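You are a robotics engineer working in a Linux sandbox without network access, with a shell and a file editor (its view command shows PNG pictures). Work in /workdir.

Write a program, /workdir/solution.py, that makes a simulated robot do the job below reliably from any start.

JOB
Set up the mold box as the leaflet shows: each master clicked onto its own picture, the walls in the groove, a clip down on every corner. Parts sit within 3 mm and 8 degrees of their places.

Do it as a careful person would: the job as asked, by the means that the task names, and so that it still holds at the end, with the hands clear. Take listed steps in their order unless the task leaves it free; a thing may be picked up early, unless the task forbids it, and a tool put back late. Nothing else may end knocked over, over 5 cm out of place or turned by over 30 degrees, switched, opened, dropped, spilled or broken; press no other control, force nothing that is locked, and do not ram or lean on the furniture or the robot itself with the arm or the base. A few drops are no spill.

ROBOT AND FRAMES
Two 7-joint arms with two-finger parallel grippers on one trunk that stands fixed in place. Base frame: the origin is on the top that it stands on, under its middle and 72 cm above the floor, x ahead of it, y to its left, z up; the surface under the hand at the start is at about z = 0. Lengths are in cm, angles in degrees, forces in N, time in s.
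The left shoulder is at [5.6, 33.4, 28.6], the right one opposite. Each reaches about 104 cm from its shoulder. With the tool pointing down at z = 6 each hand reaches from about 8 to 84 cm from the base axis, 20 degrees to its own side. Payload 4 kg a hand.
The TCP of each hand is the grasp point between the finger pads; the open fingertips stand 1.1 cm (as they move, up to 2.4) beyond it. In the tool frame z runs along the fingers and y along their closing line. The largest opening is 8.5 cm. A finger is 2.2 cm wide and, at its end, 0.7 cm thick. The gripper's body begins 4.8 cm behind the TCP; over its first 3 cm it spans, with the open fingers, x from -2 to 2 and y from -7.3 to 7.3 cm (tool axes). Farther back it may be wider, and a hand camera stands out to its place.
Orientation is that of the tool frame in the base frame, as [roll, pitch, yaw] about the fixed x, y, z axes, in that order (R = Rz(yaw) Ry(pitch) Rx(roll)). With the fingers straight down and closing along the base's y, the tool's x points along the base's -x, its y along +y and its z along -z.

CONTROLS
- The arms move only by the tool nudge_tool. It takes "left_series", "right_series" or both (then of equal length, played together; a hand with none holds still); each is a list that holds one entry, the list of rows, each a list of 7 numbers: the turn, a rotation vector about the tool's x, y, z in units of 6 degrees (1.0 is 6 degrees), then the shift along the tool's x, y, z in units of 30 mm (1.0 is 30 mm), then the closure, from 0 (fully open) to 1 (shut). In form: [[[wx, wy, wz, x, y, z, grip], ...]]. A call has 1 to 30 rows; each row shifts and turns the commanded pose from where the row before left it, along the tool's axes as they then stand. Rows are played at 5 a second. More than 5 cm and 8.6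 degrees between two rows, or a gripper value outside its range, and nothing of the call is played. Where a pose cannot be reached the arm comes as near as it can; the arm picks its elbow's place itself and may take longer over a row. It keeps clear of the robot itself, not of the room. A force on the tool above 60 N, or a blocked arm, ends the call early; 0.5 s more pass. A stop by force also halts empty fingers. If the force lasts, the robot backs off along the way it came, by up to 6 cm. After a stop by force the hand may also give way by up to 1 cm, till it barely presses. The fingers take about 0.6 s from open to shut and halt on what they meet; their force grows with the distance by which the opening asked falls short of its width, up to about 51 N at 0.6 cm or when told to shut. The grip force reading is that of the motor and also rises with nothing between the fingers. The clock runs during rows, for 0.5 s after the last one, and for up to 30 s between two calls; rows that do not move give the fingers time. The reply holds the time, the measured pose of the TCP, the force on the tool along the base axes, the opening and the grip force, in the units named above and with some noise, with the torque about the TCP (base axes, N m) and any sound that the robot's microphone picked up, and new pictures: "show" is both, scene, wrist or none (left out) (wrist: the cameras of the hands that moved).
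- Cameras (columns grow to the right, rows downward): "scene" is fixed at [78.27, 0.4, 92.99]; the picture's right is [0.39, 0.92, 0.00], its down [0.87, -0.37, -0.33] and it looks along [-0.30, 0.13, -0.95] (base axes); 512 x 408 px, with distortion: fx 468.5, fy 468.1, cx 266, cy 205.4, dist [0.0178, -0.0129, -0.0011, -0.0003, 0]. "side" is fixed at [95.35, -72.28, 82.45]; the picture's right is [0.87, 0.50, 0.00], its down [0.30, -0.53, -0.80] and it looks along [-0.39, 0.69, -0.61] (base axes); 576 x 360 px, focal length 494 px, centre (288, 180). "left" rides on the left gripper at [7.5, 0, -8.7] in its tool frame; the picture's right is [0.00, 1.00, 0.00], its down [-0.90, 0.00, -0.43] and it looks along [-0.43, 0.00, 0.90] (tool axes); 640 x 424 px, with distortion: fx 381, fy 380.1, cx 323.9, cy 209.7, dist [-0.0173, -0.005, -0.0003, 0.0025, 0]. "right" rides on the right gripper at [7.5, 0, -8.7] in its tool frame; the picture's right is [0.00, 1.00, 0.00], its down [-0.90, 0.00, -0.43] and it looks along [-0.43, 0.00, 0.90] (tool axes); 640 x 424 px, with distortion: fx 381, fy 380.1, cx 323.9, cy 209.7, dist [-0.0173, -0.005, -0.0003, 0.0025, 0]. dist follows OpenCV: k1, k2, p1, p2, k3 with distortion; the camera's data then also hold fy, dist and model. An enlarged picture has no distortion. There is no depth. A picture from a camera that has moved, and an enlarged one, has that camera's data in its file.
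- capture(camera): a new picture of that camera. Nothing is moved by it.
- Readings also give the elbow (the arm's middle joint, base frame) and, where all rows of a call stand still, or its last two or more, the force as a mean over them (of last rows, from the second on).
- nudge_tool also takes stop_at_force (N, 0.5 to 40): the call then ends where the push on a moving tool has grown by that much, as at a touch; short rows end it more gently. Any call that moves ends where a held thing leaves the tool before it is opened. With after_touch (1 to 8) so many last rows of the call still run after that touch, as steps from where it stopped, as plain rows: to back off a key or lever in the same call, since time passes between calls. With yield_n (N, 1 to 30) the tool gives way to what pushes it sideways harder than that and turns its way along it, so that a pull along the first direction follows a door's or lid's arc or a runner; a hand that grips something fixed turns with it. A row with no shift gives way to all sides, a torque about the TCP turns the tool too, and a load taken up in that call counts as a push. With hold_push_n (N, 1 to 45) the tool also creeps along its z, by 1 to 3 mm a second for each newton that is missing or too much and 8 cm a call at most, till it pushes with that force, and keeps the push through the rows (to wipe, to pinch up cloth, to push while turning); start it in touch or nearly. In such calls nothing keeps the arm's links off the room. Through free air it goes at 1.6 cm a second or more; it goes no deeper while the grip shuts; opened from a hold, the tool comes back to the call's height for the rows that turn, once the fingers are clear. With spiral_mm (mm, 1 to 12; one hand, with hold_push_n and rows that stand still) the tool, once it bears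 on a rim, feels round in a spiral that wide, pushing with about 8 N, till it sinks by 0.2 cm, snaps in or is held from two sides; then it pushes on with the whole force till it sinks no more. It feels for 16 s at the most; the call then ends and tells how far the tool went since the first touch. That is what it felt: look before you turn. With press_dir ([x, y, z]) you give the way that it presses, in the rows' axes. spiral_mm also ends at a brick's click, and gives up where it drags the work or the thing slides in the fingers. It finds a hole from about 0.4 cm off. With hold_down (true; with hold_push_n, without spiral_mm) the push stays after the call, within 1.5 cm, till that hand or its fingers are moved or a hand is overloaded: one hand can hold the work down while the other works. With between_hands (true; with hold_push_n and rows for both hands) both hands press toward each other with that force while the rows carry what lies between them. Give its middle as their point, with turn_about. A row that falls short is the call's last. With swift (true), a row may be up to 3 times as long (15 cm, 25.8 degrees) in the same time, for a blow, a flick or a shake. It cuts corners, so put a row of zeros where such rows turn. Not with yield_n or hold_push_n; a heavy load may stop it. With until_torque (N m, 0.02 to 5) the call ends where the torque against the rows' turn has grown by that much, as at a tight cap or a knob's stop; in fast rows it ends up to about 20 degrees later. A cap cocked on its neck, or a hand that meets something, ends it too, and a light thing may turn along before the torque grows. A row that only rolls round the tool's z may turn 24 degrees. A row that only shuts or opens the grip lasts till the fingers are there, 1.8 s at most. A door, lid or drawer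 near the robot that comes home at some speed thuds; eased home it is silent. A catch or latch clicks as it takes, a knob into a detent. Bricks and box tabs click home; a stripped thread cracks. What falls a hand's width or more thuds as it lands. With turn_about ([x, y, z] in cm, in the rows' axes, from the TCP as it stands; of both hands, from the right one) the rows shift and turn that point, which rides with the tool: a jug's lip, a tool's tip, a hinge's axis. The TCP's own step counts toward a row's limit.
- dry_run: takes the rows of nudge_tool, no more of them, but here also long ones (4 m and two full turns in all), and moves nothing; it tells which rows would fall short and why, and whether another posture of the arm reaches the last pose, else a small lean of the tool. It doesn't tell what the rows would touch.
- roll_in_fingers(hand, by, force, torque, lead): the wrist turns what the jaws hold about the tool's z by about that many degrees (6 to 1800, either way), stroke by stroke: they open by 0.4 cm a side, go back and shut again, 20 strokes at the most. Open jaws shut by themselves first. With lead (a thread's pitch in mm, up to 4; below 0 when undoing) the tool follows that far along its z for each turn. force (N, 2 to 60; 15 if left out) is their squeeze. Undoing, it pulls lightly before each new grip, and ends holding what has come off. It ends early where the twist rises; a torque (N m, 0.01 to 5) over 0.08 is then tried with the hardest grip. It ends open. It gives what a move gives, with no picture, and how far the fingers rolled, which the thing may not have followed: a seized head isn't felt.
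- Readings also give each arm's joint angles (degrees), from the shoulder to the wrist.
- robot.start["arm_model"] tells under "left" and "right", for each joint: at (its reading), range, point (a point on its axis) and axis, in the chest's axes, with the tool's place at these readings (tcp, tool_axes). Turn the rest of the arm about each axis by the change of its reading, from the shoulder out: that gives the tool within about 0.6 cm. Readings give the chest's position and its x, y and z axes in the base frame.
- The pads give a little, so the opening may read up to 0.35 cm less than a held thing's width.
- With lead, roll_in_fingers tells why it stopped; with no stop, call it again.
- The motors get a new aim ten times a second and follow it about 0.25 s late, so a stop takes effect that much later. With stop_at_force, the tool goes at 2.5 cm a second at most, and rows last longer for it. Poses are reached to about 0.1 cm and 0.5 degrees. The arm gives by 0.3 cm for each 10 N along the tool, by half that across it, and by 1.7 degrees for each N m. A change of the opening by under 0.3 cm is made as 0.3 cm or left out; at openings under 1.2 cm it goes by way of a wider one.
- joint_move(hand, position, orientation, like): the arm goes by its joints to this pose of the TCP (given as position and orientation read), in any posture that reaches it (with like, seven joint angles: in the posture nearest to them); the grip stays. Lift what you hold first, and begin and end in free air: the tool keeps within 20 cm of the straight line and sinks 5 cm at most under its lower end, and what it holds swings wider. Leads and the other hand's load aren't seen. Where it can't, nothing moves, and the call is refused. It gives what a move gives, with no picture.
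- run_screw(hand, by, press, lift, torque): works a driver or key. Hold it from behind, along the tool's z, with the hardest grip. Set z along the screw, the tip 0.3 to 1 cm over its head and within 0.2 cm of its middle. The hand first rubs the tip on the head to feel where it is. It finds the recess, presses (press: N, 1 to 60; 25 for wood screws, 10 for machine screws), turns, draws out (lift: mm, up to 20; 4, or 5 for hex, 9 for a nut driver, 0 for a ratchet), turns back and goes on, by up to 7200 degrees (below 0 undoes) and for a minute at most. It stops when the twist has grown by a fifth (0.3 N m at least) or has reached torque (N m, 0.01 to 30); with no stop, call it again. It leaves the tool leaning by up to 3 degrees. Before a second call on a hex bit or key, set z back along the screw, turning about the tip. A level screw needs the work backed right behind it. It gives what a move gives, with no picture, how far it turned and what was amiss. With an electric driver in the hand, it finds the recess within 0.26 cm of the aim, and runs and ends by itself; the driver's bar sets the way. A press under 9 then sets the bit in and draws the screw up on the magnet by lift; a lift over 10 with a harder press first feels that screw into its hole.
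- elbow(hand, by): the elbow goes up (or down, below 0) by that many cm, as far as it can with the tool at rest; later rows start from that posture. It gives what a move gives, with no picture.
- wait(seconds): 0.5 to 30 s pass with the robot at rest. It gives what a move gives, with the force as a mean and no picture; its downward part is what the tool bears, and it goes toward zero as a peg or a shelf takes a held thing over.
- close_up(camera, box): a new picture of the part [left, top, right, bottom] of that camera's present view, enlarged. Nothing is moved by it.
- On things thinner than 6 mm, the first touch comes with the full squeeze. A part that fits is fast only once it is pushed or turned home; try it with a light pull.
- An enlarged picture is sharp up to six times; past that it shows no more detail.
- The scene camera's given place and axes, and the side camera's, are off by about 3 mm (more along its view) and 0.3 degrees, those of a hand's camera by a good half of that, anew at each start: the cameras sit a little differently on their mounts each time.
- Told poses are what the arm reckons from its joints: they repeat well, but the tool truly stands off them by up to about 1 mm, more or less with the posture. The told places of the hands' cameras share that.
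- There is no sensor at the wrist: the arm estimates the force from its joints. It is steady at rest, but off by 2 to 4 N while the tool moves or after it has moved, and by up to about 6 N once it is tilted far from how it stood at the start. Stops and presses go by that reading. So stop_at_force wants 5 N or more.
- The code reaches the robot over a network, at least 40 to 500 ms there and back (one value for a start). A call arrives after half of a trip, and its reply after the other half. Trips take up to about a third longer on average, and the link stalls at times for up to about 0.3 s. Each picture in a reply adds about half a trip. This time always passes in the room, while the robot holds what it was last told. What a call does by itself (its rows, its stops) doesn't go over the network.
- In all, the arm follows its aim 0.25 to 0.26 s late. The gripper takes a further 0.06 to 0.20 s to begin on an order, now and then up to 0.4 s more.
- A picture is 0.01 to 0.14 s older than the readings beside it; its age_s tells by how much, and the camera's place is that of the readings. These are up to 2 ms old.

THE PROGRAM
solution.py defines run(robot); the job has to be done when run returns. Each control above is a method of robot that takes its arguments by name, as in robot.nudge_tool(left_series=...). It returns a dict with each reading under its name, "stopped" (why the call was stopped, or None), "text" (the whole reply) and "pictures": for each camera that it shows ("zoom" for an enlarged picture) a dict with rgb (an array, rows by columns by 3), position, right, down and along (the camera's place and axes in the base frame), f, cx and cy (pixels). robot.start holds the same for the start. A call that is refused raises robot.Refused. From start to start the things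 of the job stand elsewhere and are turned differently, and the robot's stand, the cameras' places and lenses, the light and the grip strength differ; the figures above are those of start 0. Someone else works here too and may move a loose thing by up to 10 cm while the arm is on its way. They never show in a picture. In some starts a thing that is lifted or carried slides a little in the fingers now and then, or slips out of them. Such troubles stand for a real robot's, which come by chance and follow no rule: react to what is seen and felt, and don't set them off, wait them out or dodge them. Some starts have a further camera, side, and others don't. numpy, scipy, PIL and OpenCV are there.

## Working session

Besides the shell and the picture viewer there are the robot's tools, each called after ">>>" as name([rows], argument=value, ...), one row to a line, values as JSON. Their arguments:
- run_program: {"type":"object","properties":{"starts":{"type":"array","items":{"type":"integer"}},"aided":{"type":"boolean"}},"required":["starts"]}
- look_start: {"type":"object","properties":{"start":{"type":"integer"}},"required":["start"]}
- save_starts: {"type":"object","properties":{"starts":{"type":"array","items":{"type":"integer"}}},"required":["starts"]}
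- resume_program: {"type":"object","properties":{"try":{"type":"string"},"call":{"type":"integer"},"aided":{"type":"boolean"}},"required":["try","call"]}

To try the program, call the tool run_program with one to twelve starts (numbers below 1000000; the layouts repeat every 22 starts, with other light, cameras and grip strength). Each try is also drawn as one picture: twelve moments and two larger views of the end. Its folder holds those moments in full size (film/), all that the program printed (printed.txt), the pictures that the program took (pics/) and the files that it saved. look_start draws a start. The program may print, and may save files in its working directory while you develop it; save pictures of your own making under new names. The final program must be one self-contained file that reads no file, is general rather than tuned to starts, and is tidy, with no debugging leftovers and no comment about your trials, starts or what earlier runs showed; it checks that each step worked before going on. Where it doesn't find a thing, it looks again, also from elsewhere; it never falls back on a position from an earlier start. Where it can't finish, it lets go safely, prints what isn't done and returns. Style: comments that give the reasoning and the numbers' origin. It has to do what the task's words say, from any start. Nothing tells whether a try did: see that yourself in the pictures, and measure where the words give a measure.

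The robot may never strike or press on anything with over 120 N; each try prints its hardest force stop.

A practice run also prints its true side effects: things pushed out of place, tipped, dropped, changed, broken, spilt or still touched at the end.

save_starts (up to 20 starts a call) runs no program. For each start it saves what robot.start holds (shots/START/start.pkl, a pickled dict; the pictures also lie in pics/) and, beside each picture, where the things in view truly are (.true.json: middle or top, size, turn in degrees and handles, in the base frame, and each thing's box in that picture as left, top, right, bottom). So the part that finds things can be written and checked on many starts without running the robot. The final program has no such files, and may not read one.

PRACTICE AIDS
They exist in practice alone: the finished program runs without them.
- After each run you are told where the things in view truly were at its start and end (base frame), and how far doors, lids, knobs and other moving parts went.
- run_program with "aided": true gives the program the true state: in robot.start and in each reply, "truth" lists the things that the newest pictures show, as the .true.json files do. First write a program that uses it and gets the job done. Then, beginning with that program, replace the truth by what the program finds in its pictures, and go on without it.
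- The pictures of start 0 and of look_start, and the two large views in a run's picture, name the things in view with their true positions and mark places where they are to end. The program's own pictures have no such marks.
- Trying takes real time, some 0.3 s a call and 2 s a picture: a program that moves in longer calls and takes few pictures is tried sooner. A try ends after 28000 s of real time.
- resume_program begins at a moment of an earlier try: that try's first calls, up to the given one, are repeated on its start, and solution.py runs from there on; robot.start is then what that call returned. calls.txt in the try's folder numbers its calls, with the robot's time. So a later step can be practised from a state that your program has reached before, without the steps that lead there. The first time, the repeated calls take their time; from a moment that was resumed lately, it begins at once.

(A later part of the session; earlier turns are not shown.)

>>> run_program(starts=[3001,3000,3003,3010,3011,3012,3013,3014,3015,3016], aided=true)

```text
start 3001: the program ran to its end; ended at 1424 s after 916 calls; force stops 0; side effects: none; picture: runs/034_start3001/film.png
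truly, at the start (base frame, cm): long wall middle [50.5, -19.0, 3.4], turned 90.0 degrees; long wall middle [43.5, -19.0, 3.4], turned 90.0 degrees; short wall middle [44.0, 15.5, 3.4], turned -180.0 degrees; short wall middle [44.0, 22.5, 3.4], turned -180.0 degrees; corner clip middle [64.4, 6.3, 1.8], turned -90.0 degrees; corner clip middle [58.6, 12.9, 1.8], turned 138.0 degrees; corner clip middle [47.1, -10.9, 1.8], turned -16.0 degrees; corner clip middle [41.3, 0.4, 1.8], turned 67.0 degrees; heart master middle [63.3, -8.2, 1.6], turned 2.0 degrees; star master middle [38.6, -26.7, 1.6], turned 77.0 degrees; drop master middle [35.1, -4.0, 1.6], turned -122.0 degrees; mold base plate middle [50.0, 0.0, 2.0], turned 90.0 degrees; mold kit board middle [49.0, 0.0, 1.2], turned 90.0 degrees; mold box leaflet middle [17.0, 2.7, 13.3], turned 91.0 degrees
truly, at the end (base frame, cm): long wall middle [54.3, -0.1, 4.0], turned 90.0 degrees; long wall middle [45.8, -0.1, 4.0], turned 90.0 degrees; short wall middle [50.0, -6.1, 4.0], turned -180.0 degrees; short wall middle [50.0, 5.9, 4.0], turned 180.0 degrees; corner clip middle [54.3, -6.1, 6.2], turned -89.0 degrees; corner clip middle [45.8, 6.0, 6.2], turned 90.0 degrees; corner clip middle [45.7, -6.1, 6.2], turned 90.0 degrees; corner clip middle [54.3, 6.0, 6.2], turned -90.0 degrees; heart master middle [50.1, -3.8, 3.0], turned 90.0 degrees; star master middle [49.8, -0.1, 3.0], turned 90.0 degrees; drop master middle [49.9, 3.6, 3.0], turned 92.0 degrees
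Setback: the hands find no way to meet
Setback: the star has moved
Setback: the long wall slipped out of the fingers
Setback: the long wall wasn't pressed home
Setback: no clip can be taken

start 3000: the program ran to its end; ended at 1289 s after 650 calls; force stops 0; side effects: none; picture: runs/034_start3000/film.png
truly, at the start (base frame, cm): long wall middle [50.5, -19.0, 3.4], turned 90.0 degrees; long wall middle [43.5, -19.0, 3.4], turned 90.0 degrees; short wall middle [44.0, 15.5, 3.4], turned -180.0 degrees; short wall middle [44.0, 22.5, 3.4], turned -180.0 degrees; corner clip middle [57.6, 26.7, 1.8], turned 86.0 degrees; corner clip middle [35.5, 13.2, 1.8], turned -167.0 degrees; corner clip middle [37.9, 0.2, 1.8], turned 59.0 degrees; corner clip middle [55.7, 12.5, 1.8], turned -3.0 degrees; heart master middle [35.7, -21.4, 1.6], turned 159.0 degrees; star master middle [66.9, 17.4, 0.6], turned -95.0 degrees; drop master middle [64.8, -4.8, 1.6], turned 15.0 degrees; mold base plate middle [50.0, 0.0, 2.0], turned 90.0 degrees; mold kit board middle [49.0, 0.0, 1.2], turned 90.0 degrees; mold box leaflet middle [20.1, 6.3, 13.3], turned 93.0 degrees
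truly, at the end (base frame, cm): long wall middle [45.8, -0.1, 4.0], turned 90.0 degrees; long wall middle [54.3, -0.1, 4.0], turned 90.0 degrees; short wall middle [50.1, -6.1, 4.0], turned -180.0 degrees; short wall middle [50.0, 5.9, 4.0], turned -180.0 degrees; corner clip middle [45.8, 5.9, 6.2], turned 180.0 degrees; corner clip middle [54.3, -6.1, 6.2], turned -180.0 degrees; corner clip middle [45.8, -6.1, 6.2], turned 0.0 degrees; corner clip middle [54.3, 5.8, 6.2], turned 0.0 degrees; heart master middle [50.2, -3.8, 3.0], turned 90.0 degrees; star master middle [49.9, -0.1, 3.0], turned 91.0 degrees; drop master middle [50.0, 3.6, 3.0], turned 90.0 degrees
Setback: the star slipped out of the fingers
Setback: the star has turned in the fingers
Setback: the star slipped out of the fingers
Setback: the star slipped out of the fingers
Setback: the clip has moved

start 3003: the program ran to its end; ended at 861 s after 489 calls; force stops 0; side effects: none; picture: runs/034_start3003/film.png
truly, at the start (base frame, cm): long wall middle [50.5, -24.0, 3.4], turned 90.0 degrees; long wall middle [43.5, -24.0, 3.4], turned 90.0 degrees; short wall middle [44.0, 10.5, 3.4], turned -180.0 degrees; short wall middle [44.0, 17.5, 3.4], turned -180.0 degrees; corner clip middle [64.0, 4.7, 1.8], turned -103.0 degrees; corner clip middle [41.7, 21.4, 1.8], turned -56.0 degrees; corner clip middle [37.6, 2.5, 1.8], turned -114.0 degrees; corner clip middle [35.6, 11.0, 1.8], turned 175.0 degrees; heart master middle [55.6, -33.2, 1.6], turned -123.0 degrees; star master middle [66.8, 13.1, 0.6], turned 18.0 degrees; drop master middle [40.2, -30.1, 1.6], turned 140.0 degrees; mold base plate middle [50.0, -5.0, 2.0], turned 90.0 degrees; mold kit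 board middle [49.0, -5.0, 1.2], turned 90.0 degrees; mold box leaflet middle [20.2, 3.4, 13.3], turned 91.0 degrees
truly, at the end (base frame, cm): long wall middle [54.1, -4.9, 4.0], turned 90.0 degrees; long wall middle [45.6, -4.9, 4.0], turned 90.0 degrees; short wall middle [49.8, -10.9, 4.0], turned 180.0 degrees; short wall middle [49.8, 1.1, 4.0], turned 180.0 degrees; corner clip middle [54.1, 1.1, 6.2], turned 180.0 degrees; corner clip middle [54.0, -10.9, 6.2], turned 180.0 degrees; corner clip middle [45.6, 1.2, 6.2], turned -1.0 degrees; corner clip middle [45.5, -10.8, 6.2], turned -91.0 degrees; heart master middle [49.9, -8.6, 3.0], turned 90.0 degrees; star master middle [49.7, -4.9, 3.0], turned 90.0 degrees; drop master middle [49.8, -1.2, 3.0], turned 90.0 degrees
Setback: the star slipped in the fingers
Setback: the drop slipped out of the fingers

start 3010: the program ran to its end; ended at 868 s after 488 calls; force stops 0; side effects: none; picture: runs/034_start3010/film.png
truly, at the start (base frame, cm): long wall middle [29.3, -13.8, 3.4], turned 45.0 degrees; long wall middle [24.4, -8.8, 3.4], turned 45.0 degrees; short wall middle [49.1, 15.2, 3.4], turned 135.0 degrees; short wall middle [54.1, 20.2, 3.4], turned 135.0 degrees; corner clip middle [60.3, -5.7, 0.8], turned -34.0 degrees; corner clip middle [54.6, 5.1, 1.8], turned -56.0 degrees; corner clip middle [59.4, 27.3, 1.3], turned -111.0 degrees; corner clip middle [49.1, 26.1, 1.8], turned 121.0 degrees; heart master middle [51.8, -9.5, 1.6], turned -68.0 degrees; star master middle [45.8, -17.5, 1.6], turned 2.0 degrees; drop master middle [34.5, 5.1, 1.6], turned 135.0 degrees; mold box leaflet middle [25.4, 25.9, 13.3], turned 43.0 degrees; mold base plate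 middle [42.4, 0.0, 2.0], turned 45.0 degrees; mold kit board middle [41.7, 0.7, 1.2], turned 45.0 degrees
truly, at the end (base frame, cm): long wall middle [45.6, -2.7, 4.0], turned 45.0 degrees; long wall middle [39.5, 3.3, 4.0], turned 45.0 degrees; short wall middle [38.3, -4.0, 4.0], turned 135.0 degrees; short wall middle [46.7, 4.6, 4.0], turned 135.0 degrees; corner clip middle [49.7, 1.5, 6.2], turned 135.0 degrees; corner clip middle [35.2, -1.0, 6.2], turned -135.0 degrees; corner clip middle [41.3, -7.0, 6.2], turned 45.0 degrees; corner clip middle [43.7, 7.6, 6.2], turned 135.0 degrees; heart master middle [40.0, -2.4, 3.0], turned 45.0 degrees; star master middle [42.4, 0.4, 3.0], turned 45.0 degrees; drop master middle [45.1, 2.9, 3.0], turned 45.0 degrees; mold box leaflet middle [25.4, 25.9, 13.3], turned 43.0 degrees
Setback: the heart has moved

start 3011: the program ran to its end; ended at 4365 s after 2023 calls; force stops 0; side effects: none; picture: runs/034_start3011/film.png
truly, at the start (base frame, cm): long wall middle [50.5, -19.0, 3.4], turned 90.0 degrees; long wall middle [43.5, -19.0, 3.4], turned 90.0 degrees; short wall middle [44.0, 15.5, 3.4], turned -180.0 degrees; short wall middle [44.0, 22.5, 3.4], turned -180.0 degrees; corner clip middle [34.4, -6.5, 1.8], turned -3.0 degrees; corner clip middle [66.8, 11.7, 1.3], turned 100.0 degrees; corner clip middle [60.3, 31.1, 1.3], turned 32.0 degrees; corner clip middle [54.6, 17.4, 1.8], turned -75.0 degrees; heart master middle [63.9, -13.8, 1.6], turned -131.0 degrees; star master middle [63.9, -25.2, 1.6], turned 123.0 degrees; drop master middle [39.0, -19.1, 1.6], turned 49.0 degrees; mold box leaflet middle [20.9, -7.2, 13.3], turned 87.0 degrees; mold base plate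 middle [50.0, 0.0, 2.0], turned 90.0 degrees; mold kit board middle [49.0, 0.0, 1.2], turned 90.0 degrees
truly, at the end (base frame, cm): long wall middle [50.5, -19.0, 3.4], turned 90.0 degrees; long wall middle [43.5, -19.0, 3.4], turned 90.0 degrees; short wall middle [44.0, 15.5, 3.4], turned -180.0 degrees; short wall middle [44.0, 22.5, 3.4], turned -180.0 degrees; corner clip middle [34.4, -6.5, 1.8], turned -3.0 degrees; corner clip middle [66.8, 11.7, 1.3], turned 100.0 degrees; corner clip middle [60.3, 31.1, 1.3], turned 32.0 degrees; corner clip middle [54.6, 17.4, 1.8], turned -75.0 degrees; heart master middle [47.9, -6.1, 3.0], turned 140.0 degrees; star master middle [49.9, 0.0, 3.0], turned 90.0 degrees; drop master middle [39.0, -19.1, 1.6], turned 49.0 degrees
Setback: the heart slipped out of the fingers
Setback: the heart isn't where it was
Setback: no heart can be taken
Setback: no heart can be taken
Setback: no heart can be taken
Setback: no heart can be taken
Setback: no heart can be taken
Setback: no heart can be taken
Setback: no heart can be taken
Setback: no heart can be taken
Setback: no heart can be taken
Setback: no heart can be taken
Setback: no heart can be taken
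Setback: no heart can be taken
Setback: no heart can be taken
Setback: no heart can be taken
Not done: heart, drop, long wall, long wall, short wall, short wall, clip, clip, clip, clip

start 3012: the program ran to its end; ended at 704 s after 479 calls; force stops 0; side effects: none; picture: runs/034_start3012/film.png
truly, at the start (base frame, cm): long wall middle [50.5, -19.0, 3.4], turned 90.0 degrees; long wall middle [43.5, -19.0, 3.4], turned 90.0 degrees; short wall middle [44.0, 15.5, 3.4], turned -180.0 degrees; short wall middle [44.0, 22.5, 3.4], turned -180.0 degrees; corner clip middle [48.4, 11.5, 1.8], turned 39.0 degrees; corner clip middle [41.2, 7.2, 1.8], turned -109.0 degrees; corner clip middle [57.0, 28.6, 1.8], turned -108.0 degrees; corner clip middle [66.7, 19.9, 1.3], turned -124.0 degrees; heart master middle [55.2, 11.5, 1.6], turned -59.0 degrees; star master middle [66.9, -6.4, 0.6], turned 123.0 degrees; drop master middle [39.8, 1.0, 1.6], turned 113.0 degrees; mold base plate middle [50.0, 0.0, 2.0], turned 90.0 degrees; mold kit board middle [49.0, 0.0, 1.2], turned 90.0 degrees; mold box leaflet middle [18.5, 2.0, 13.3], turned 96.0 degrees
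truly, at the end (base frame, cm): long wall middle [54.7, 0.0, 4.0], turned 91.0 degrees; long wall middle [46.1, -0.1, 4.0], turned 91.0 degrees; short wall middle [50.5, -6.0, 4.0], turned -179.0 degrees; short wall middle [50.3, 5.9, 4.0], turned -179.0 degrees; corner clip middle [54.8, -6.0, 6.2], turned 91.0 degrees; corner clip middle [46.2, -6.1, 6.2], turned -89.0 degrees; corner clip middle [46.1, 5.8, 6.2], turned -180.0 degrees; corner clip middle [54.6, 5.9, 6.2], turned -179.0 degrees; heart master middle [50.5, -3.7, 3.0], turned 91.0 degrees; star master middle [50.3, 0.0, 3.0], turned 91.0 degrees; drop master middle [50.3, 3.7, 3.0], turned 91.0 degrees

start 3013: the program ran to its end; ended at 658 s after 438 calls; force stops 0; side effects: none; picture: runs/034_start3013/film.png
truly, at the start (base frame, cm): long wall middle [50.5, -9.0, 3.4], turned 90.0 degrees; long wall middle [43.5, -9.0, 3.4], turned 90.0 degrees; short wall middle [44.0, 25.5, 3.4], turned 180.0 degrees; short wall middle [44.0, 32.5, 3.4], turned 180.0 degrees; corner clip middle [56.6, 28.9, 1.8], turned 162.0 degrees; corner clip middle [36.3, 36.5, 1.8], turned -85.0 degrees; corner clip middle [57.7, 41.7, 1.3], turned 43.0 degrees; corner clip middle [64.6, 31.8, 1.8], turned -83.0 degrees; heart master middle [36.2, -11.4, 1.6], turned -162.0 degrees; star master middle [37.7, 12.6, 1.6], turned 44.0 degrees; drop master middle [61.3, -17.7, 1.6], turned 178.0 degrees; mold base plate middle [50.0, 10.0, 2.0], turned 90.0 degrees; mold kit board middle [49.0, 10.0, 1.2], turned 90.0 degrees; mold box leaflet middle [18.2, 2.6, 13.3], turned 96.0 degrees
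truly, at the end (base frame, cm): long wall middle [45.7, 10.0, 4.0], turned 90.0 degrees; long wall middle [54.3, 10.0, 4.0], turned 90.0 degrees; short wall middle [50.0, 3.9, 4.0], turned -180.0 degrees; short wall middle [49.9, 15.9, 4.0], turned -180.0 degrees; corner clip middle [45.7, 15.9, 6.2], turned 90.0 degrees; corner clip middle [54.3, 4.0, 6.2], turned -90.0 degrees; corner clip middle [54.2, 15.9, 6.2], turned -90.0 degrees; corner clip middle [45.7, 3.9, 6.2], turned 180.0 degrees; heart master middle [50.1, 6.2, 3.0], turned 90.0 degrees; star master middle [49.9, 9.9, 3.0], turned 90.0 degrees; drop master middle [49.9, 13.6, 3.0], turned 90.0 degrees

start 3014: the program ran to its end; ended at 706 s after 452 calls; force stops 0; side effects: none; picture: runs/034_start3014/film.png
truly, at the start (base frame, cm): long wall middle [50.5, -9.0, 3.4], turned 90.0 degrees; long wall middle [43.5, -9.0, 3.4], turned 90.0 degrees; short wall middle [44.0, 25.5, 3.4], turned 180.0 degrees; short wall middle [44.0, 32.5, 3.4], turned 180.0 degrees; corner clip middle [40.8, 3.2, 1.8], turned -119.0 degrees; corner clip middle [35.4, 35.5, 1.8], turned 131.0 degrees; corner clip middle [36.8, 22.5, 1.8], turned -164.0 degrees; corner clip middle [43.3, 38.3, 1.8], turned 18.0 degrees; heart master middle [35.3, 5.6, 1.6], turned 82.0 degrees; star master middle [58.8, -10.9, 1.6], turned 63.0 degrees; drop master middle [33.7, -6.6, 1.6], turned -120.0 degrees; mold base plate middle [50.0, 10.0, 2.0], turned 90.0 degrees; mold kit board middle [49.0, 10.0, 1.2], turned 90.0 degrees; mold box leaflet middle [17.4, 5.3, 13.3], turned 94.0 degrees
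truly, at the end (base frame, cm): long wall middle [46.2, 9.9, 4.0], turned 92.0 degrees; long wall middle [54.7, 10.1, 4.0], turned 92.0 degrees; short wall middle [50.6, 4.0, 4.0], turned -178.0 degrees; short wall middle [50.2, 16.0, 4.0], turned -178.0 degrees; corner clip middle [46.0, 15.9, 6.2], turned -88.0 degrees; corner clip middle [54.5, 16.2, 6.2], turned -88.0 degrees; corner clip middle [54.9, 4.1, 6.2], turned -178.0 degrees; corner clip middle [46.3, 3.8, 6.2], turned -88.0 degrees; heart master middle [50.6, 6.3, 3.0], turned 91.0 degrees; star master middle [50.3, 10.0, 3.0], turned 92.0 degrees; drop master middle [50.3, 13.7, 3.0], turned 91.0 degrees

start 3015: the program ran to its end; ended at 740 s after 464 calls; force stops 0; side effects: none; picture: runs/034_start3015/film.png
truly, at the start (base frame, cm): long wall middle [50.5, -9.0, 3.4], turned 90.0 degrees; long wall middle [43.5, -9.0, 3.4], turned 90.0 degrees; short wall middle [44.0, 25.5, 3.4], turned 180.0 degrees; short wall middle [44.0, 32.5, 3.4], turned 180.0 degrees; corner clip middle [37.1, 16.1, 1.8], turned -34.0 degrees; corner clip middle [56.3, 37.4, 1.8], turned 81.0 degrees; corner clip middle [56.6, 22.8, 1.8], turned 50.0 degrees; corner clip middle [38.7, 20.8, 1.8], turned 15.0 degrees; heart master middle [66.0, 4.4, 1.1], turned -79.0 degrees; star master middle [62.2, -5.3, 1.6], turned -55.0 degrees; drop master middle [67.0, -18.9, 0.6], turned -85.0 degrees; mold base plate middle [50.0, 10.0, 2.0], turned 90.0 degrees; mold kit board middle [49.0, 10.0, 1.2], turned 90.0 degrees; mold box leaflet middle [19.4, 4.2, 13.3], turned 86.0 degrees
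truly, at the end (base frame, cm): long wall middle [46.0, 10.4, 4.0], turned 91.0 degrees; long wall middle [54.5, 10.5, 4.0], turned 90.0 degrees; short wall middle [50.3, 4.4, 4.0], turned -180.0 degrees; short wall middle [50.3, 16.4, 4.0], turned -180.0 degrees; corner clip middle [54.5, 4.4, 6.2], turned -90.0 degrees; corner clip middle [45.9, 16.4, 6.2], turned 91.0 degrees; corner clip middle [46.0, 4.4, 6.2], turned 0.0 degrees; corner clip middle [54.5, 16.4, 6.2], turned 0.0 degrees; heart master middle [50.4, 6.7, 3.0], turned 90.0 degrees; star master middle [50.1, 10.4, 3.0], turned 89.0 degrees; drop master middle [50.2, 14.1, 3.0], turned 90.0 degrees
Setback: the star has moved

start 3016: the program ran to its end; ended at 929 s after 533 calls; force stops 0; side effects: none; picture: runs/034_start3016/film.png
truly, at the start (base frame, cm): long wall middle [50.5, -19.0, 3.4], turned 90.0 degrees; long wall middle [43.5, -19.0, 3.4], turned 90.0 degrees; short wall middle [44.0, 15.5, 3.4], turned -180.0 degrees; short wall middle [44.0, 22.5, 3.4], turned -180.0 degrees; corner clip middle [41.1, 2.2, 1.8], turned -118.0 degrees; corner clip middle [68.0, 22.0, 0.8], turned 46.0 degrees; corner clip middle [35.0, -7.9, 1.8], turned 85.0 degrees; corner clip middle [63.2, 26.7, 1.8], turned 83.0 degrees; heart master middle [63.9, -26.4, 1.6], turned 72.0 degrees; star master middle [37.9, -12.5, 1.6], turned -101.0 degrees; drop master middle [67.2, 1.6, 0.6], turned -154.0 degrees; mold box leaflet middle [19.5, 5.5, 13.3], turned 93.0 degrees; mold base plate middle [50.0, 0.0, 2.0], turned 90.0 degrees; mold kit board middle [49.0, 0.0, 1.2], turned 90.0 degrees
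truly, at the end (base frame, cm): long wall middle [54.4, 0.0, 4.0], turned 92.0 degrees; long wall middle [45.9, -0.3, 4.0], turned 92.0 degrees; short wall middle [50.3, -6.2, 4.0], turned -178.0 degrees; short wall middle [49.9, 5.9, 4.0], turned -179.0 degrees; corner clip middle [45.6, 5.7, 6.2], turned -88.0 degrees; corner clip middle [54.2, 6.0, 6.2], turned 1.0 degrees; corner clip middle [46.0, -6.3, 6.2], turned 2.0 degrees; corner clip middle [54.6, -6.1, 6.2], turned 92.0 degrees; heart master middle [50.3, -3.9, 3.0], turned 92.0 degrees; star master middle [50.0, -0.2, 3.0], turned 92.0 degrees; drop master middle [50.0, 3.5, 3.0], turned 92.0 degrees
Setback: the short wall slipped out of the fingers
Setback: the clip slipped out of the fingers
```

```bash
cd /workdir && awk '/plan heart/{f=1} f' runs/034_start3011/log.txt | grep -v " teal \| dry \|sight scene clip\|load0\|sight scene .* wall\|sight scene drop" | cut -c1-200 | head -64
```

```text
#80 202s plan heart right 0.91 grip <-0.30 0.19 2.30|74.6 -163.8 -0.0> 2.67 twists 100 255 leans 0 0 
#83 208s sight right heart ((0.98), 1, <63.97 -13.94 1.55|-0.0 0.0 -130.5>, <-0.00 0.01 0.00|-0.0 -0.0 0.1>) TRUE [63.9, -13.8, 1.6] y-131.0 t0 [o025]
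#85 210s near 0.94 <63.96 -13.96 1.48|-0.0 0.0 -130.5> <0.02 0.01 -0.07|-0.0 0.0 -0.0> [o026]
#88 217s gripped 2.64 2.67 42.6 [0.  2.2 1.3] 
#89 217s load 0.95 <-0.02 0.04 -0.00|-0.0 -0.0 0.2> 2.64 TRUE [64.0, -13.8, 1.6] y-131.0 t0 <64.01 -14.03 1.47|0.1 -0.1 -130.7> [o027]
#92 225s load 0.9 <0.01 0.00 0.00|-0.0 -0.0 0.1> 2.64 TRUE [60.3, -24.0, 4.6] y90.0 t0 <60.07 -23.99 4.52|-0.3 0.1 89.5> [o028]
#94 231s rested heart <-0.03 -0.01 0.06|0.2 -0.1 -0.0> TRUE [60.3, -23.9, 1.6] y90.0 t0 
#97 234s plan heart right 0.0 grip <-0.00 -0.08 2.13|180.0 -0.0 0.0> 2.85 twists 100 124 leans 0 0 
#100 242s sight right heart ((0.96), 1, <59.92 -24.34 1.55|-0.0 0.0 89.7>, <-0.38 0.17 0.00|-0.0 0.0 -0.4>) TRUE [60.0, -24.3, 1.6] y90.0 t0 [o029]
#102 245s near 0.94 <59.92 -24.34 1.56|-0.0 0.0 89.7> <0.00 -0.00 0.01|0.0 0.0 -0.0> [o030]
#109 257s gripped 2.8 2.85 42.1 [ 0.6  1.2 -0.4] 
#110 257s load 0.97 <-0.00 0.00 -0.00|-0.0 0.0 0.2> 2.8 TRUE [60.1, -24.3, 1.6] y90.0 t0 <59.94 -24.31 1.55|0.1 0.1 89.7> [o031]
#112 263s   > nudge_tool {} [stopped in row 12 (right hand): the held thing left the tool; the commanded pose is now th] 
#112 263s SETBACK the heart slipped out of the fingers [(8.52, ), (0.0, stopped in row 12 (right hand): the held thing left the tool; the comm)] 
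#115 269s plate scene [(0.96), (0.96), (0.96)] 151 <0.02 0.03 0.00|0.0 0.0 -0.0> [o032]
#117 273s plate left [(0.95), (0.95), (0.95)] 150 <0.08 -0.24 0.00|0.0 0.0 0.2> [o033]
#118 273s sits left heart 0.43 14 <0.11 0.26 0.00|0.0 0.0 0.6> TRUE [47.9, -6.1, 3.0] y140.0 t0 [o034]
#120 279s plate left [(0.95), (0.95), (0.95)] 150 <0.02 -0.00 0.00|0.0 0.0 -0.1> [o035]
#121 279s sits left heart 0.44 13 <-0.13 -0.04 0.00|0.0 0.0 0.1> TRUE [47.9, -6.1, 3.0] y140.0 t0 [o036]
#123 284s plate left [(0.95), (0.95), (0.95)] 147 <-0.03 0.02 0.00|0.0 0.0 0.0> [o037]
#124 284s sits left heart 0.45 13 <0.19 -0.32 0.00|0.0 0.0 -2.4> TRUE [47.9, -6.1, 3.0] y140.0 t0 [o038]
#134 292s sight scene heart ((0.7), 1, <50.17 -3.65 3.62|103.8 -103.3 -15.0>, <0.01 0.04 0.67|0.2 -158.8 -44.7>) TRUE [47.9, -6.1, 3.0] y140.0 t0 [o047]
#136 292s plan heart right 1.31 grip <0.77 1.42 -1.62|50.9 23.2 -122.8> 2.67 twists 152 152 leans 14 14 
#139 315s sight right heart ((0.54), 1, <50.21 -3.81 3.28|119.4 -118.0 12.0>, <0.07 -0.22 0.30|28.5 -1.4 3.1>) TRUE [47.9, -6.1, 3.0] y140.0 t0 [o049]
#139 315s SETBACK the heart isnt where it was [(8.52, ), (4.6, )] 
#142 324s plate scene [(0.57), (0.96), (0.96)] 160 <-0.07 0.22 0.00|0.0 0.0 -0.1> [o050]
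#153 324s spot scene [63.6  5.8  2. ] (heart, (0.51), 15, <63.72 5.52 1.55|0.0 -0.0 -139.1>, TRUE [47.9, -6.1, 3.0] y140.0 t0) [o060]
#154 324s spot scene [65.8 13.8  2. ] None [o061]
#155 324s spot scene [63.6 -5.5  2. ] (heart, (0.41), 16, <63.72 -5.33 1.89|-71.5 -151.1 -18.2>, TRUE [47.9, -6.1, 3.0] y140.0 t0) [o062]
#156 324s spot scene [58.3 30.   2. ] None [o063]
#157 324s spot scene [65.6  8.8  2. ] None [o064]
#158 324s spot scene [50.3  3.5  2. ] None [o065]
#159 324s spot scene [75.1 41.8  2. ] None [o066]
#160 324s spot scene [63.6 30.   2. ] None [o067]
#161 324s spot scene [65.1 12.   2. ] None [o068]
#162 324s spot scene [45.8 30.3  2. ] None [o069]
#163 324s spot scene [ 50.8 -29.7   2. ] None [o070]
#165 324s spot side [ 75.1 -28.7   2. ] None [o071]
#166 324s spot side [ 74.3 -40.    2. ] None [o072]
#167 324s spot side [ 75.1 -36.7   2. ] None [o073]
#168 324s spot side [ 75.1 -15.7   2. ] None [o074]
#169 324s spot side [63.8 30.8  2. ] None [o075]
#170 324s spot side [75.1 26.5  2. ] None [o076]
#171 324s spot side [66.3 14.5  2. ] None [o077]
#172 324s spot side [75.1 23.3  2. ] None [o078]
#173 324s spot side [52.6 31.   2. ] None [o079]
#174 324s spot side [48.3 31.   2. ] None [o080]
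#175 324s spot side [56.8 30.8  2. ] None [o081]
#176 324s spot side [64.1  6.3  2. ] (heart, (0.4), 15, <64.03 6.17 1.55|-0.0 -0.0 135.5>, TRUE [47.9, -6.1, 3.0] y140.0 t0) [o082]
#179 395s spot left [65.8 11.5  2. ] (clip, (0.74), 38, <66.97 11.67 1.30|64.3 76.5 76.5>, TRUE [66.8, 11.7, 1.3] y100.0 t90) [o083]
#180 395s spot left [54.8 17.5  2. ] (clip, (0.84), 24, <54.78 17.36 1.80|0.0 -0.0 104.5>, TRUE [54.6, 17.4, 1.8] y-75.0 t0) [o084]
#181 395s spot left [65.3 13.8  2. ] None [o085]
#182 395s spot left [63.3  5.5  2. ] (heart, (0.42), 17, <63.51 5.44 1.92|-162.5 71.6 29.3>, TRUE [47.9, -6.1, 3.0] y140.0 t0) [o086]
#183 395s spot left [63.3 -5.5  2. ] (heart, (0.37), 15, <62.95 -4.54 2.50|68.9 69.8 69.8>, TRUE [47.9, -6.1, 3.0] y140.0 t0) [o087]
#184 395s spot left [65.1  8.8  2. ] None [o088]
#185 395s spot left [ 70.8 -15.7   2. ] None [o089]
#186 395s spot left [ 61.3 -29.2   2. ] None [o090]
#187 395s spot left [71.1 -7.7  2. ] None [o091]
#188 395s spot left [73.1  5.   2. ] None [o092]
#189 395s spot left [ 68.1 -10.5   2. ] None [o093]
#190 395s spot left [50.6  3.8  2. ] None [o094]
#191 395s spot left [65.1 -9.7  2. ] None [o095]
#192 395s spot left [ 73.8 -15.2   2. ] None [o096]
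#193 395s spot left [ 64.8 -12.5   2. ] None [o097]
```

```bash
cd /workdir && python dev/odd.py 034_start3001 034_start3000 2>&1 | grep -v " teal \| plan \| dry " | cut -c1-175 | head -70; cat dev/m
```

```text
== 034_start3001
#90 126s SETBACK the hands find no way to meet [(2.83, ), (8.51, )]
#97 148s rested star <-0.03 0.07 0.04|0.3 -0.1 -0.1> TRUE [38.3, 8.9, 1.6] y132.0 t0
#119 177s near 0.16 <38.48 9.04 1.55|0.0 0.0 59.6> <0.00 0.00 0.00|-0.0 -0.0 -0.0> [o033]
#119 177s SETBACK the star has moved [(3.8, ), (4.85, )]
#127 184s sight scene star None TRUE [36.8, 0.6, 1.6] y132.0 t0 [o039]
#268 402s lowered long wall 0.25 [-0.4  0.5  2.6] [-0.12 -0.11  0.13] <0.09 -0.04 -0.00|-0.1 -0.2 -0.1>
#271 407s sounded 0.7
#302 451s   > nudge_tool {} [stopped in row 10 (right hand): the held thing left the tool; the commanded pose is now th]
#302 451s SETBACK the long wall slipped out of the fingers [(0.0, ), (0.0, stopped in row 10 (right hand): the held thing left the tool; the comm)]
#316 471s sight scene clip None TRUE [41.2, 0.5, 1.8] y64.0 t0 [o090]
#361 525s spot left [70.9 -8.6  2. ] (clip, (0.7), 5, <71.51 -9.16 2.85|-51.0 22.7 167.0>, TRUE [64.4, 6.3, 1.8] y-90.0 t0) [o131]
#374 555s spot left [69.7  7.2  2. ] (clip, (0.52), 17, <68.84 7.79 4.12|-3.7 6.6 -87.4>, TRUE [64.4, 6.3, 1.8] y-90.0 t0) [o142]
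#392 586s spot right [64.2  2.5  2. ] (clip, (0.53), 27, <63.09 1.69 2.63|91.8 -80.6 -62.7>, TRUE [64.4, 6.3, 1.8] y-90.0 t0) [o157]
#395 586s spot right [ 70.1 -21.3   2. ] (clip, (0.64), 8, <71.53 -19.58 3.28|-50.4 24.5 166.1>, TRUE [47.1, -10.9, 1.8] y-16.0 t0) [o160]
#414 616s spot right [62.6 -5.3  2. ] (clip, (0.59), 26, <62.51 -3.40 2.55|93.3 -103.9 -41.0>, TRUE [64.4, 6.3, 1.8] y-90.0 t0) [o177]
#418 616s spot right [63.9  2.5  2. ] (clip, (0.55), 28, <62.31 1.53 2.82|57.8 -124.4 -26.9>, TRUE [64.4, 6.3, 1.8] y-90.0 t0) [o181]
#430 645s spot left [70.4  5.7  2. ] (clip, (0.54), 16, <72.40 7.38 1.52|-48.1 26.9 166.1>, TRUE [64.4, 6.3, 1.8] y-90.0 t0) [o190]
#441 673s spot left [75.1 -5.1  2. ] (clip, (0.52), 14, <72.44 -4.55 1.81|-16.4 -85.4 -61.4>, TRUE [64.4, 6.3, 1.8] y-90.0 t0) [o199]
#452 673s spot left [63.7  3.2  2. ] (clip, (0.54), 27, <62.05 2.85 2.65|16.2 -133.6 -6.8>, TRUE [64.4, 6.3, 1.8] y-90.0 t0) [o210]
#461 716s SETBACK the long wall wasnt pressed home [(0.0, ), (0.0, )]
#469 731s sight scene long wall ((0.62), (1.0), <42.91 0.74 2.65|68.4 70.6 70.6>, <0.78 2.64 -1.35|90.0 1.6 1.6>) TRUE [42.9, 0.6, 2.8] y92.0 t88 [o217]
#491 731s spot side [ 74.4 -15.6   2. ] (clip, (0.51), 20, <73.41 -14.01 0.80|-0.0 0.0 80.5>, TRUE [64.4, 6.3, 1.8] y-90.0 t0) [o237]
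#504 779s spot left [73.4  1.4  2. ] (clip, (0.53), 10, <72.27 1.32 1.57|-49.1 30.5 164.7>, TRUE [64.4, 6.3, 1.8] y-90.0 t0) [o248]
#512 779s spot left [70.9 -8.3  2. ] (clip, (0.56), 9, <72.11 -9.57 1.88|-42.7 72.6 143.4>, TRUE [64.4, 6.3, 1.8] y-90.0 t0) [o256]
#563 867s spot right [63.7  2.7  2. ] (clip, (0.6), 26, <62.31 1.48 2.81|67.5 -118.4 -29.8>, TRUE [64.4, 6.3, 1.8] y-90.0 t0) [o299]
#564 867s spot right [75.2 13.2  2. ] (clip, (0.51), 28, <74.10 14.78 1.46|100.5 -108.7 -35.0>, TRUE [64.4, 6.3, 1.8] y-90.0 t0) [o300]
#565 867s spot right [62.6 -5.5  2. ] (clip, (0.58), 25, <62.32 -4.15 2.77|73.6 -115.3 -32.5>, TRUE [64.4, 6.3, 1.8] y-90.0 t0) [o301]
#571 894s spot left [70.6 -5.8  2. ] (clip, (0.51), 9, <72.23 -7.03 1.85|-44.1 65.2 148.3>, TRUE [64.4, 6.3, 1.8] y-90.0 t0) [o304]
#597 921s spot left [63.9  3.5  2. ] (clip, (0.53), 28, <61.93 3.66 2.83|57.9 -123.7 -22.0>, TRUE [64.4, 6.3, 1.8] y-90.0 t0) [o328]
#598 921s spot left [62.4 -4.8  2. ] (clip, (0.54), 27, <62.21 -3.16 2.50|2.7 -132.5 -1.1>, TRUE [64.4, 6.3, 1.8] y-90.0 t0) [o329]
#602 949s sight left long wall ((0.52), (1.0), <42.65 0.81 2.65|68.2 70.9 70.9>, <0.08 0.00 -0.26|0.0 0.4 0.0>) TRUE [42.9, 0.6, 2.8] y92.0 t88 [o330]
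#604 953s near 0.54 <42.65 0.74 2.65|68.2 70.9 70.9> <-0.07 0.00 0.00|0.0 0.0 -0.0> [o331]
#622 982s taken 0.51 0.5 <2.00 0.00 2.64|180.0 0.0 0.0> [-0.5  5.   3.6]
#631 1002s rested long wall <0.01 -0.01 -0.73|0.1 -0.6 0.1> TRUE [50.5, -19.0, 3.8] y90.0 t176
#655 1036s lowered long wall 0.76 [-0.6  0.8  2.8] [-0.03 -0.16  0.04] <0.14 0.08 0.00|-0.0 0.3 0.4>
#658 1040s sounded 1.53
#841 1307s SETBACK no clip can be taken [(0.0, ), (0.0, )]
#872 1359s rested clip <-0.02 -0.07 -0.03|0.1 -0.2 0.0> TRUE [38.1, -8.9, 1.9] y-150.0 t5
press [33, 26, 20, 13, 0, 13, 12, 14, 19, 17, 14, 16] low [0.05, 0.05, 0.1, 0.25, 0.05, 0.76, 0.07, 0.0, 0.03, 0.25, 0.28, 0.21, 0.31]
== 034_start3000
#52 156s rested star <-0.01 -0.05 -0.02|-0.2 0.0 -0.2> TRUE [60.2, 17.8, 1.6] y162.0 t0
#70 188s   > nudge_tool {} [heard: thud, stopped in row 30 (left hand): the held thing left the tool; the commanded pose is now the]
#70 188s SETBACK the star slipped out of the fingers [(0.0, heard: thud / stopped in row 30 (left hand): the held thing left the tool; the comma), (8.53, )]
#75 200s sight scene short wall ((0.58), (0.89), <44.16 22.44 3.40|-0.0 0.0 -0.1>, <0.01 0.01 -0.00|0.0 -0.0 0.0>) TRUE [44.0, 22.5, 3.4] y-180.0 t0 [o023]
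#78 200s sight scene long wall ((0.55), (0.86), <50.65 -18.98 3.40|0.0 0.0 90.7>, <-0.00 -0.07 0.00|-0.0 -0.0 0.7>) TRUE [50.5, -19.0, 3.4] y90.0 t0 [o026]
#84 200s sight scene star None TRUE [60.0, -0.4, 2.4] y88.0 t90 [o032]
#98 236s load 0.49 <-0.28 -0.49 -0.02|-0.7 -11.9 7.4> 1.91 TRUE [59.9, -0.1, 2.7] y90.0 t101 <59.84 0.16 2.57|79.2 76.8 57.5> [o037]
#98 236s SETBACK the star has turned in the fingers [(0.0, ), (1.91, )]
#101 246s load 0.46 <-0.10 -0.35 -0.46|-3.1 -4.2 2.8> 1.91 TRUE [57.8, -15.5, 5.0] y165.0 t30 <57.91 -15.60 5.16|-9.5 35.8 172.0> [o038]
#103 256s SETBACK the star slipped out of the fingers [(0.0, ), (0.0, stopped in row 8 (right hand): the held thing left the tool; the comma)]
#107 262s sight scene short wall ((0.58), (0.89), <44.16 22.44 3.40|-0.0 0.0 -0.0>, <-0.00 -0.00 0.00|0.0 -0.0 0.0>) TRUE [44.0, 22.5, 3.4] y-180.0 t0 [o040]
#110 262s sight scene long wall ((0.54), (0.86), <50.64 -18.98 3.40|0.0 0.0 90.7>, <0.00 0.01 0.00|-0.0 -0.0 0.1>) TRUE [50.5, -19.0, 3.4] y90.0 t0 [o043]
#117 262s sight scene star None TRUE [58.4, -16.2, 2.4] y120.0 t90 [o050]
#128 296s load 0.77 <0.32 -0.35 0.32|0.7 -0.5 -1.2> 1.85 TRUE [58.8, -15.7, 2.7] y117.0 t86 <58.64 -15.55 2.29|81.5 -45.6 -46.2> [o054]
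#133 314s rested star <-0.07 -0.08 -0.17|0.1 -0.1 0.1> TRUE [38.0, -8.5, 2.2] y-132.0 t155
#139 327s sight right star ((0.98), 1, <38.15 -8.38 1.55|76.5 -162.9 0.0>, <0.35 0.54 0.00|31.9 -177.2 0.0>) TRUE [37.9, -8.2, 1.6] y-130.0 t180 [o056]
#168 385s taken 3.0 3.004880863868517 <0.01 0.00 2.12|83.1 159.7 0.0> [-6.7  4.1 -1.3]
#177 412s rested star <0.05 -0.05 -0.02|0.2 -0.2 -0.0> TRUE [38.3, -9.1, 1.6] y-96.0 t0
#210 491s   > nudge_tool {} [stopped in row 19 (left hand): the held thing left the tool; the commanded pose is now the]
#210 491s SETBACK the star slipped out of the fingers [(0.0, stopped in row 19 (left hand): the held thing left the tool; the comma), (8.53, )]
#215 501s sight scene short wall ((0.58), (0.88), <44.16 22.44 3.40|-0.0 0.0 -0.0>, <0.00 -0.00 -0.00|-0.0 0.0 -0.0>) TRUE [44.0, 22.5, 3.4] y-180.0 t0 [o071]
#218 501s sight scene long wall ((0.76), (0.94), <50.69 -18.78 6.08|24.5 -21.4 87.4>, <0.20 -0.05 2.68|1.8 -29.3 -1.2>) TRUE [50.5, -19.0, 3.4] y90.0 t0 [o074]
#225 501s sight scene star ((0.18), 1, <40.25 -8.20 2.50|-85.7 -57.0 -85.7>, <-0.01 -2.04 0.94|94.4 -48.7 94.4>) TRUE [40.9, -7.9, 1.6] y-160.0 t0 [o081]
#336 727s lowered drop 0.21 [ 0.9 -0.4  1.6] [0.03 0.11 0.08] <-0.01 0.03 0.00|-0.0 0.0 0.2>
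#389 818s sight right long wall ((0.53), (0.89), <50.60 -19.01 3.40|-0.0 -0.0 90.0>, <-1.51 0.00 -2.23|-2.0 29.3 0.5>) TRUE [50.5, -19.0, 3.4] y90.0 t0 [o114]
#553 1123s near 0.18 <35.63 13.14 1.84|-0.0 -0.0 -166.7> <0.00 0.02 0.04|-0.0 -0.0 -0.1> [o151]
#553 1123s SETBACK the clip has moved [(0.0, ), (4.51, )]
#567 1146s sight scene clip None TRUE [38.5, 17.9, 1.8] y-169.0 t0 [o161]
press [30, 29, 24, 12, 13, 15, 14, 17, 15, 16, 15] low [-0.04, 0.12, 0.21, 0.03, 0.03, -0.04, -0.02, 0.28, 0.25, 0.33, 0.21]
#!/bin/bash
# m cols width run:o1,o2 run:o3
cd /workdir; c=$1; w=$2; shift 2; f=""
for a in "$@"; do r=$(ls -d runs/${a%%:*}); for n in $(echo ${a##*:} | tr , ' '); do f="$f $(printf '%s/o%03d.jpg' $r $((10#$n)))"; done; done
python dev/mont.py view/a.png $c $w $f
```

```bash
cd /workdir && ls && wc -l src/* && ls runs | tail -15
```

```text
dev
pics
runs
shots
solution.py
src
start0
view
    16 src/00_head.py
   118 src/10_pose.py
   183 src/20_shapes.py
   302 src/30_vision.py
   230 src/40_robot.py
   265 src/50_bench.py
    86 src/60_grips.py
   246 src/70_survey.py
   648 src/80_job.py
  2094 total
032_start3008
033_start3002
033_start3005
033_start3006
033_start3008
034_start3000
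034_start3001
034_start3003
034_start3010
034_start3011
034_start3012
034_start3013
034_start3014
034_start3015
034_start3016
```

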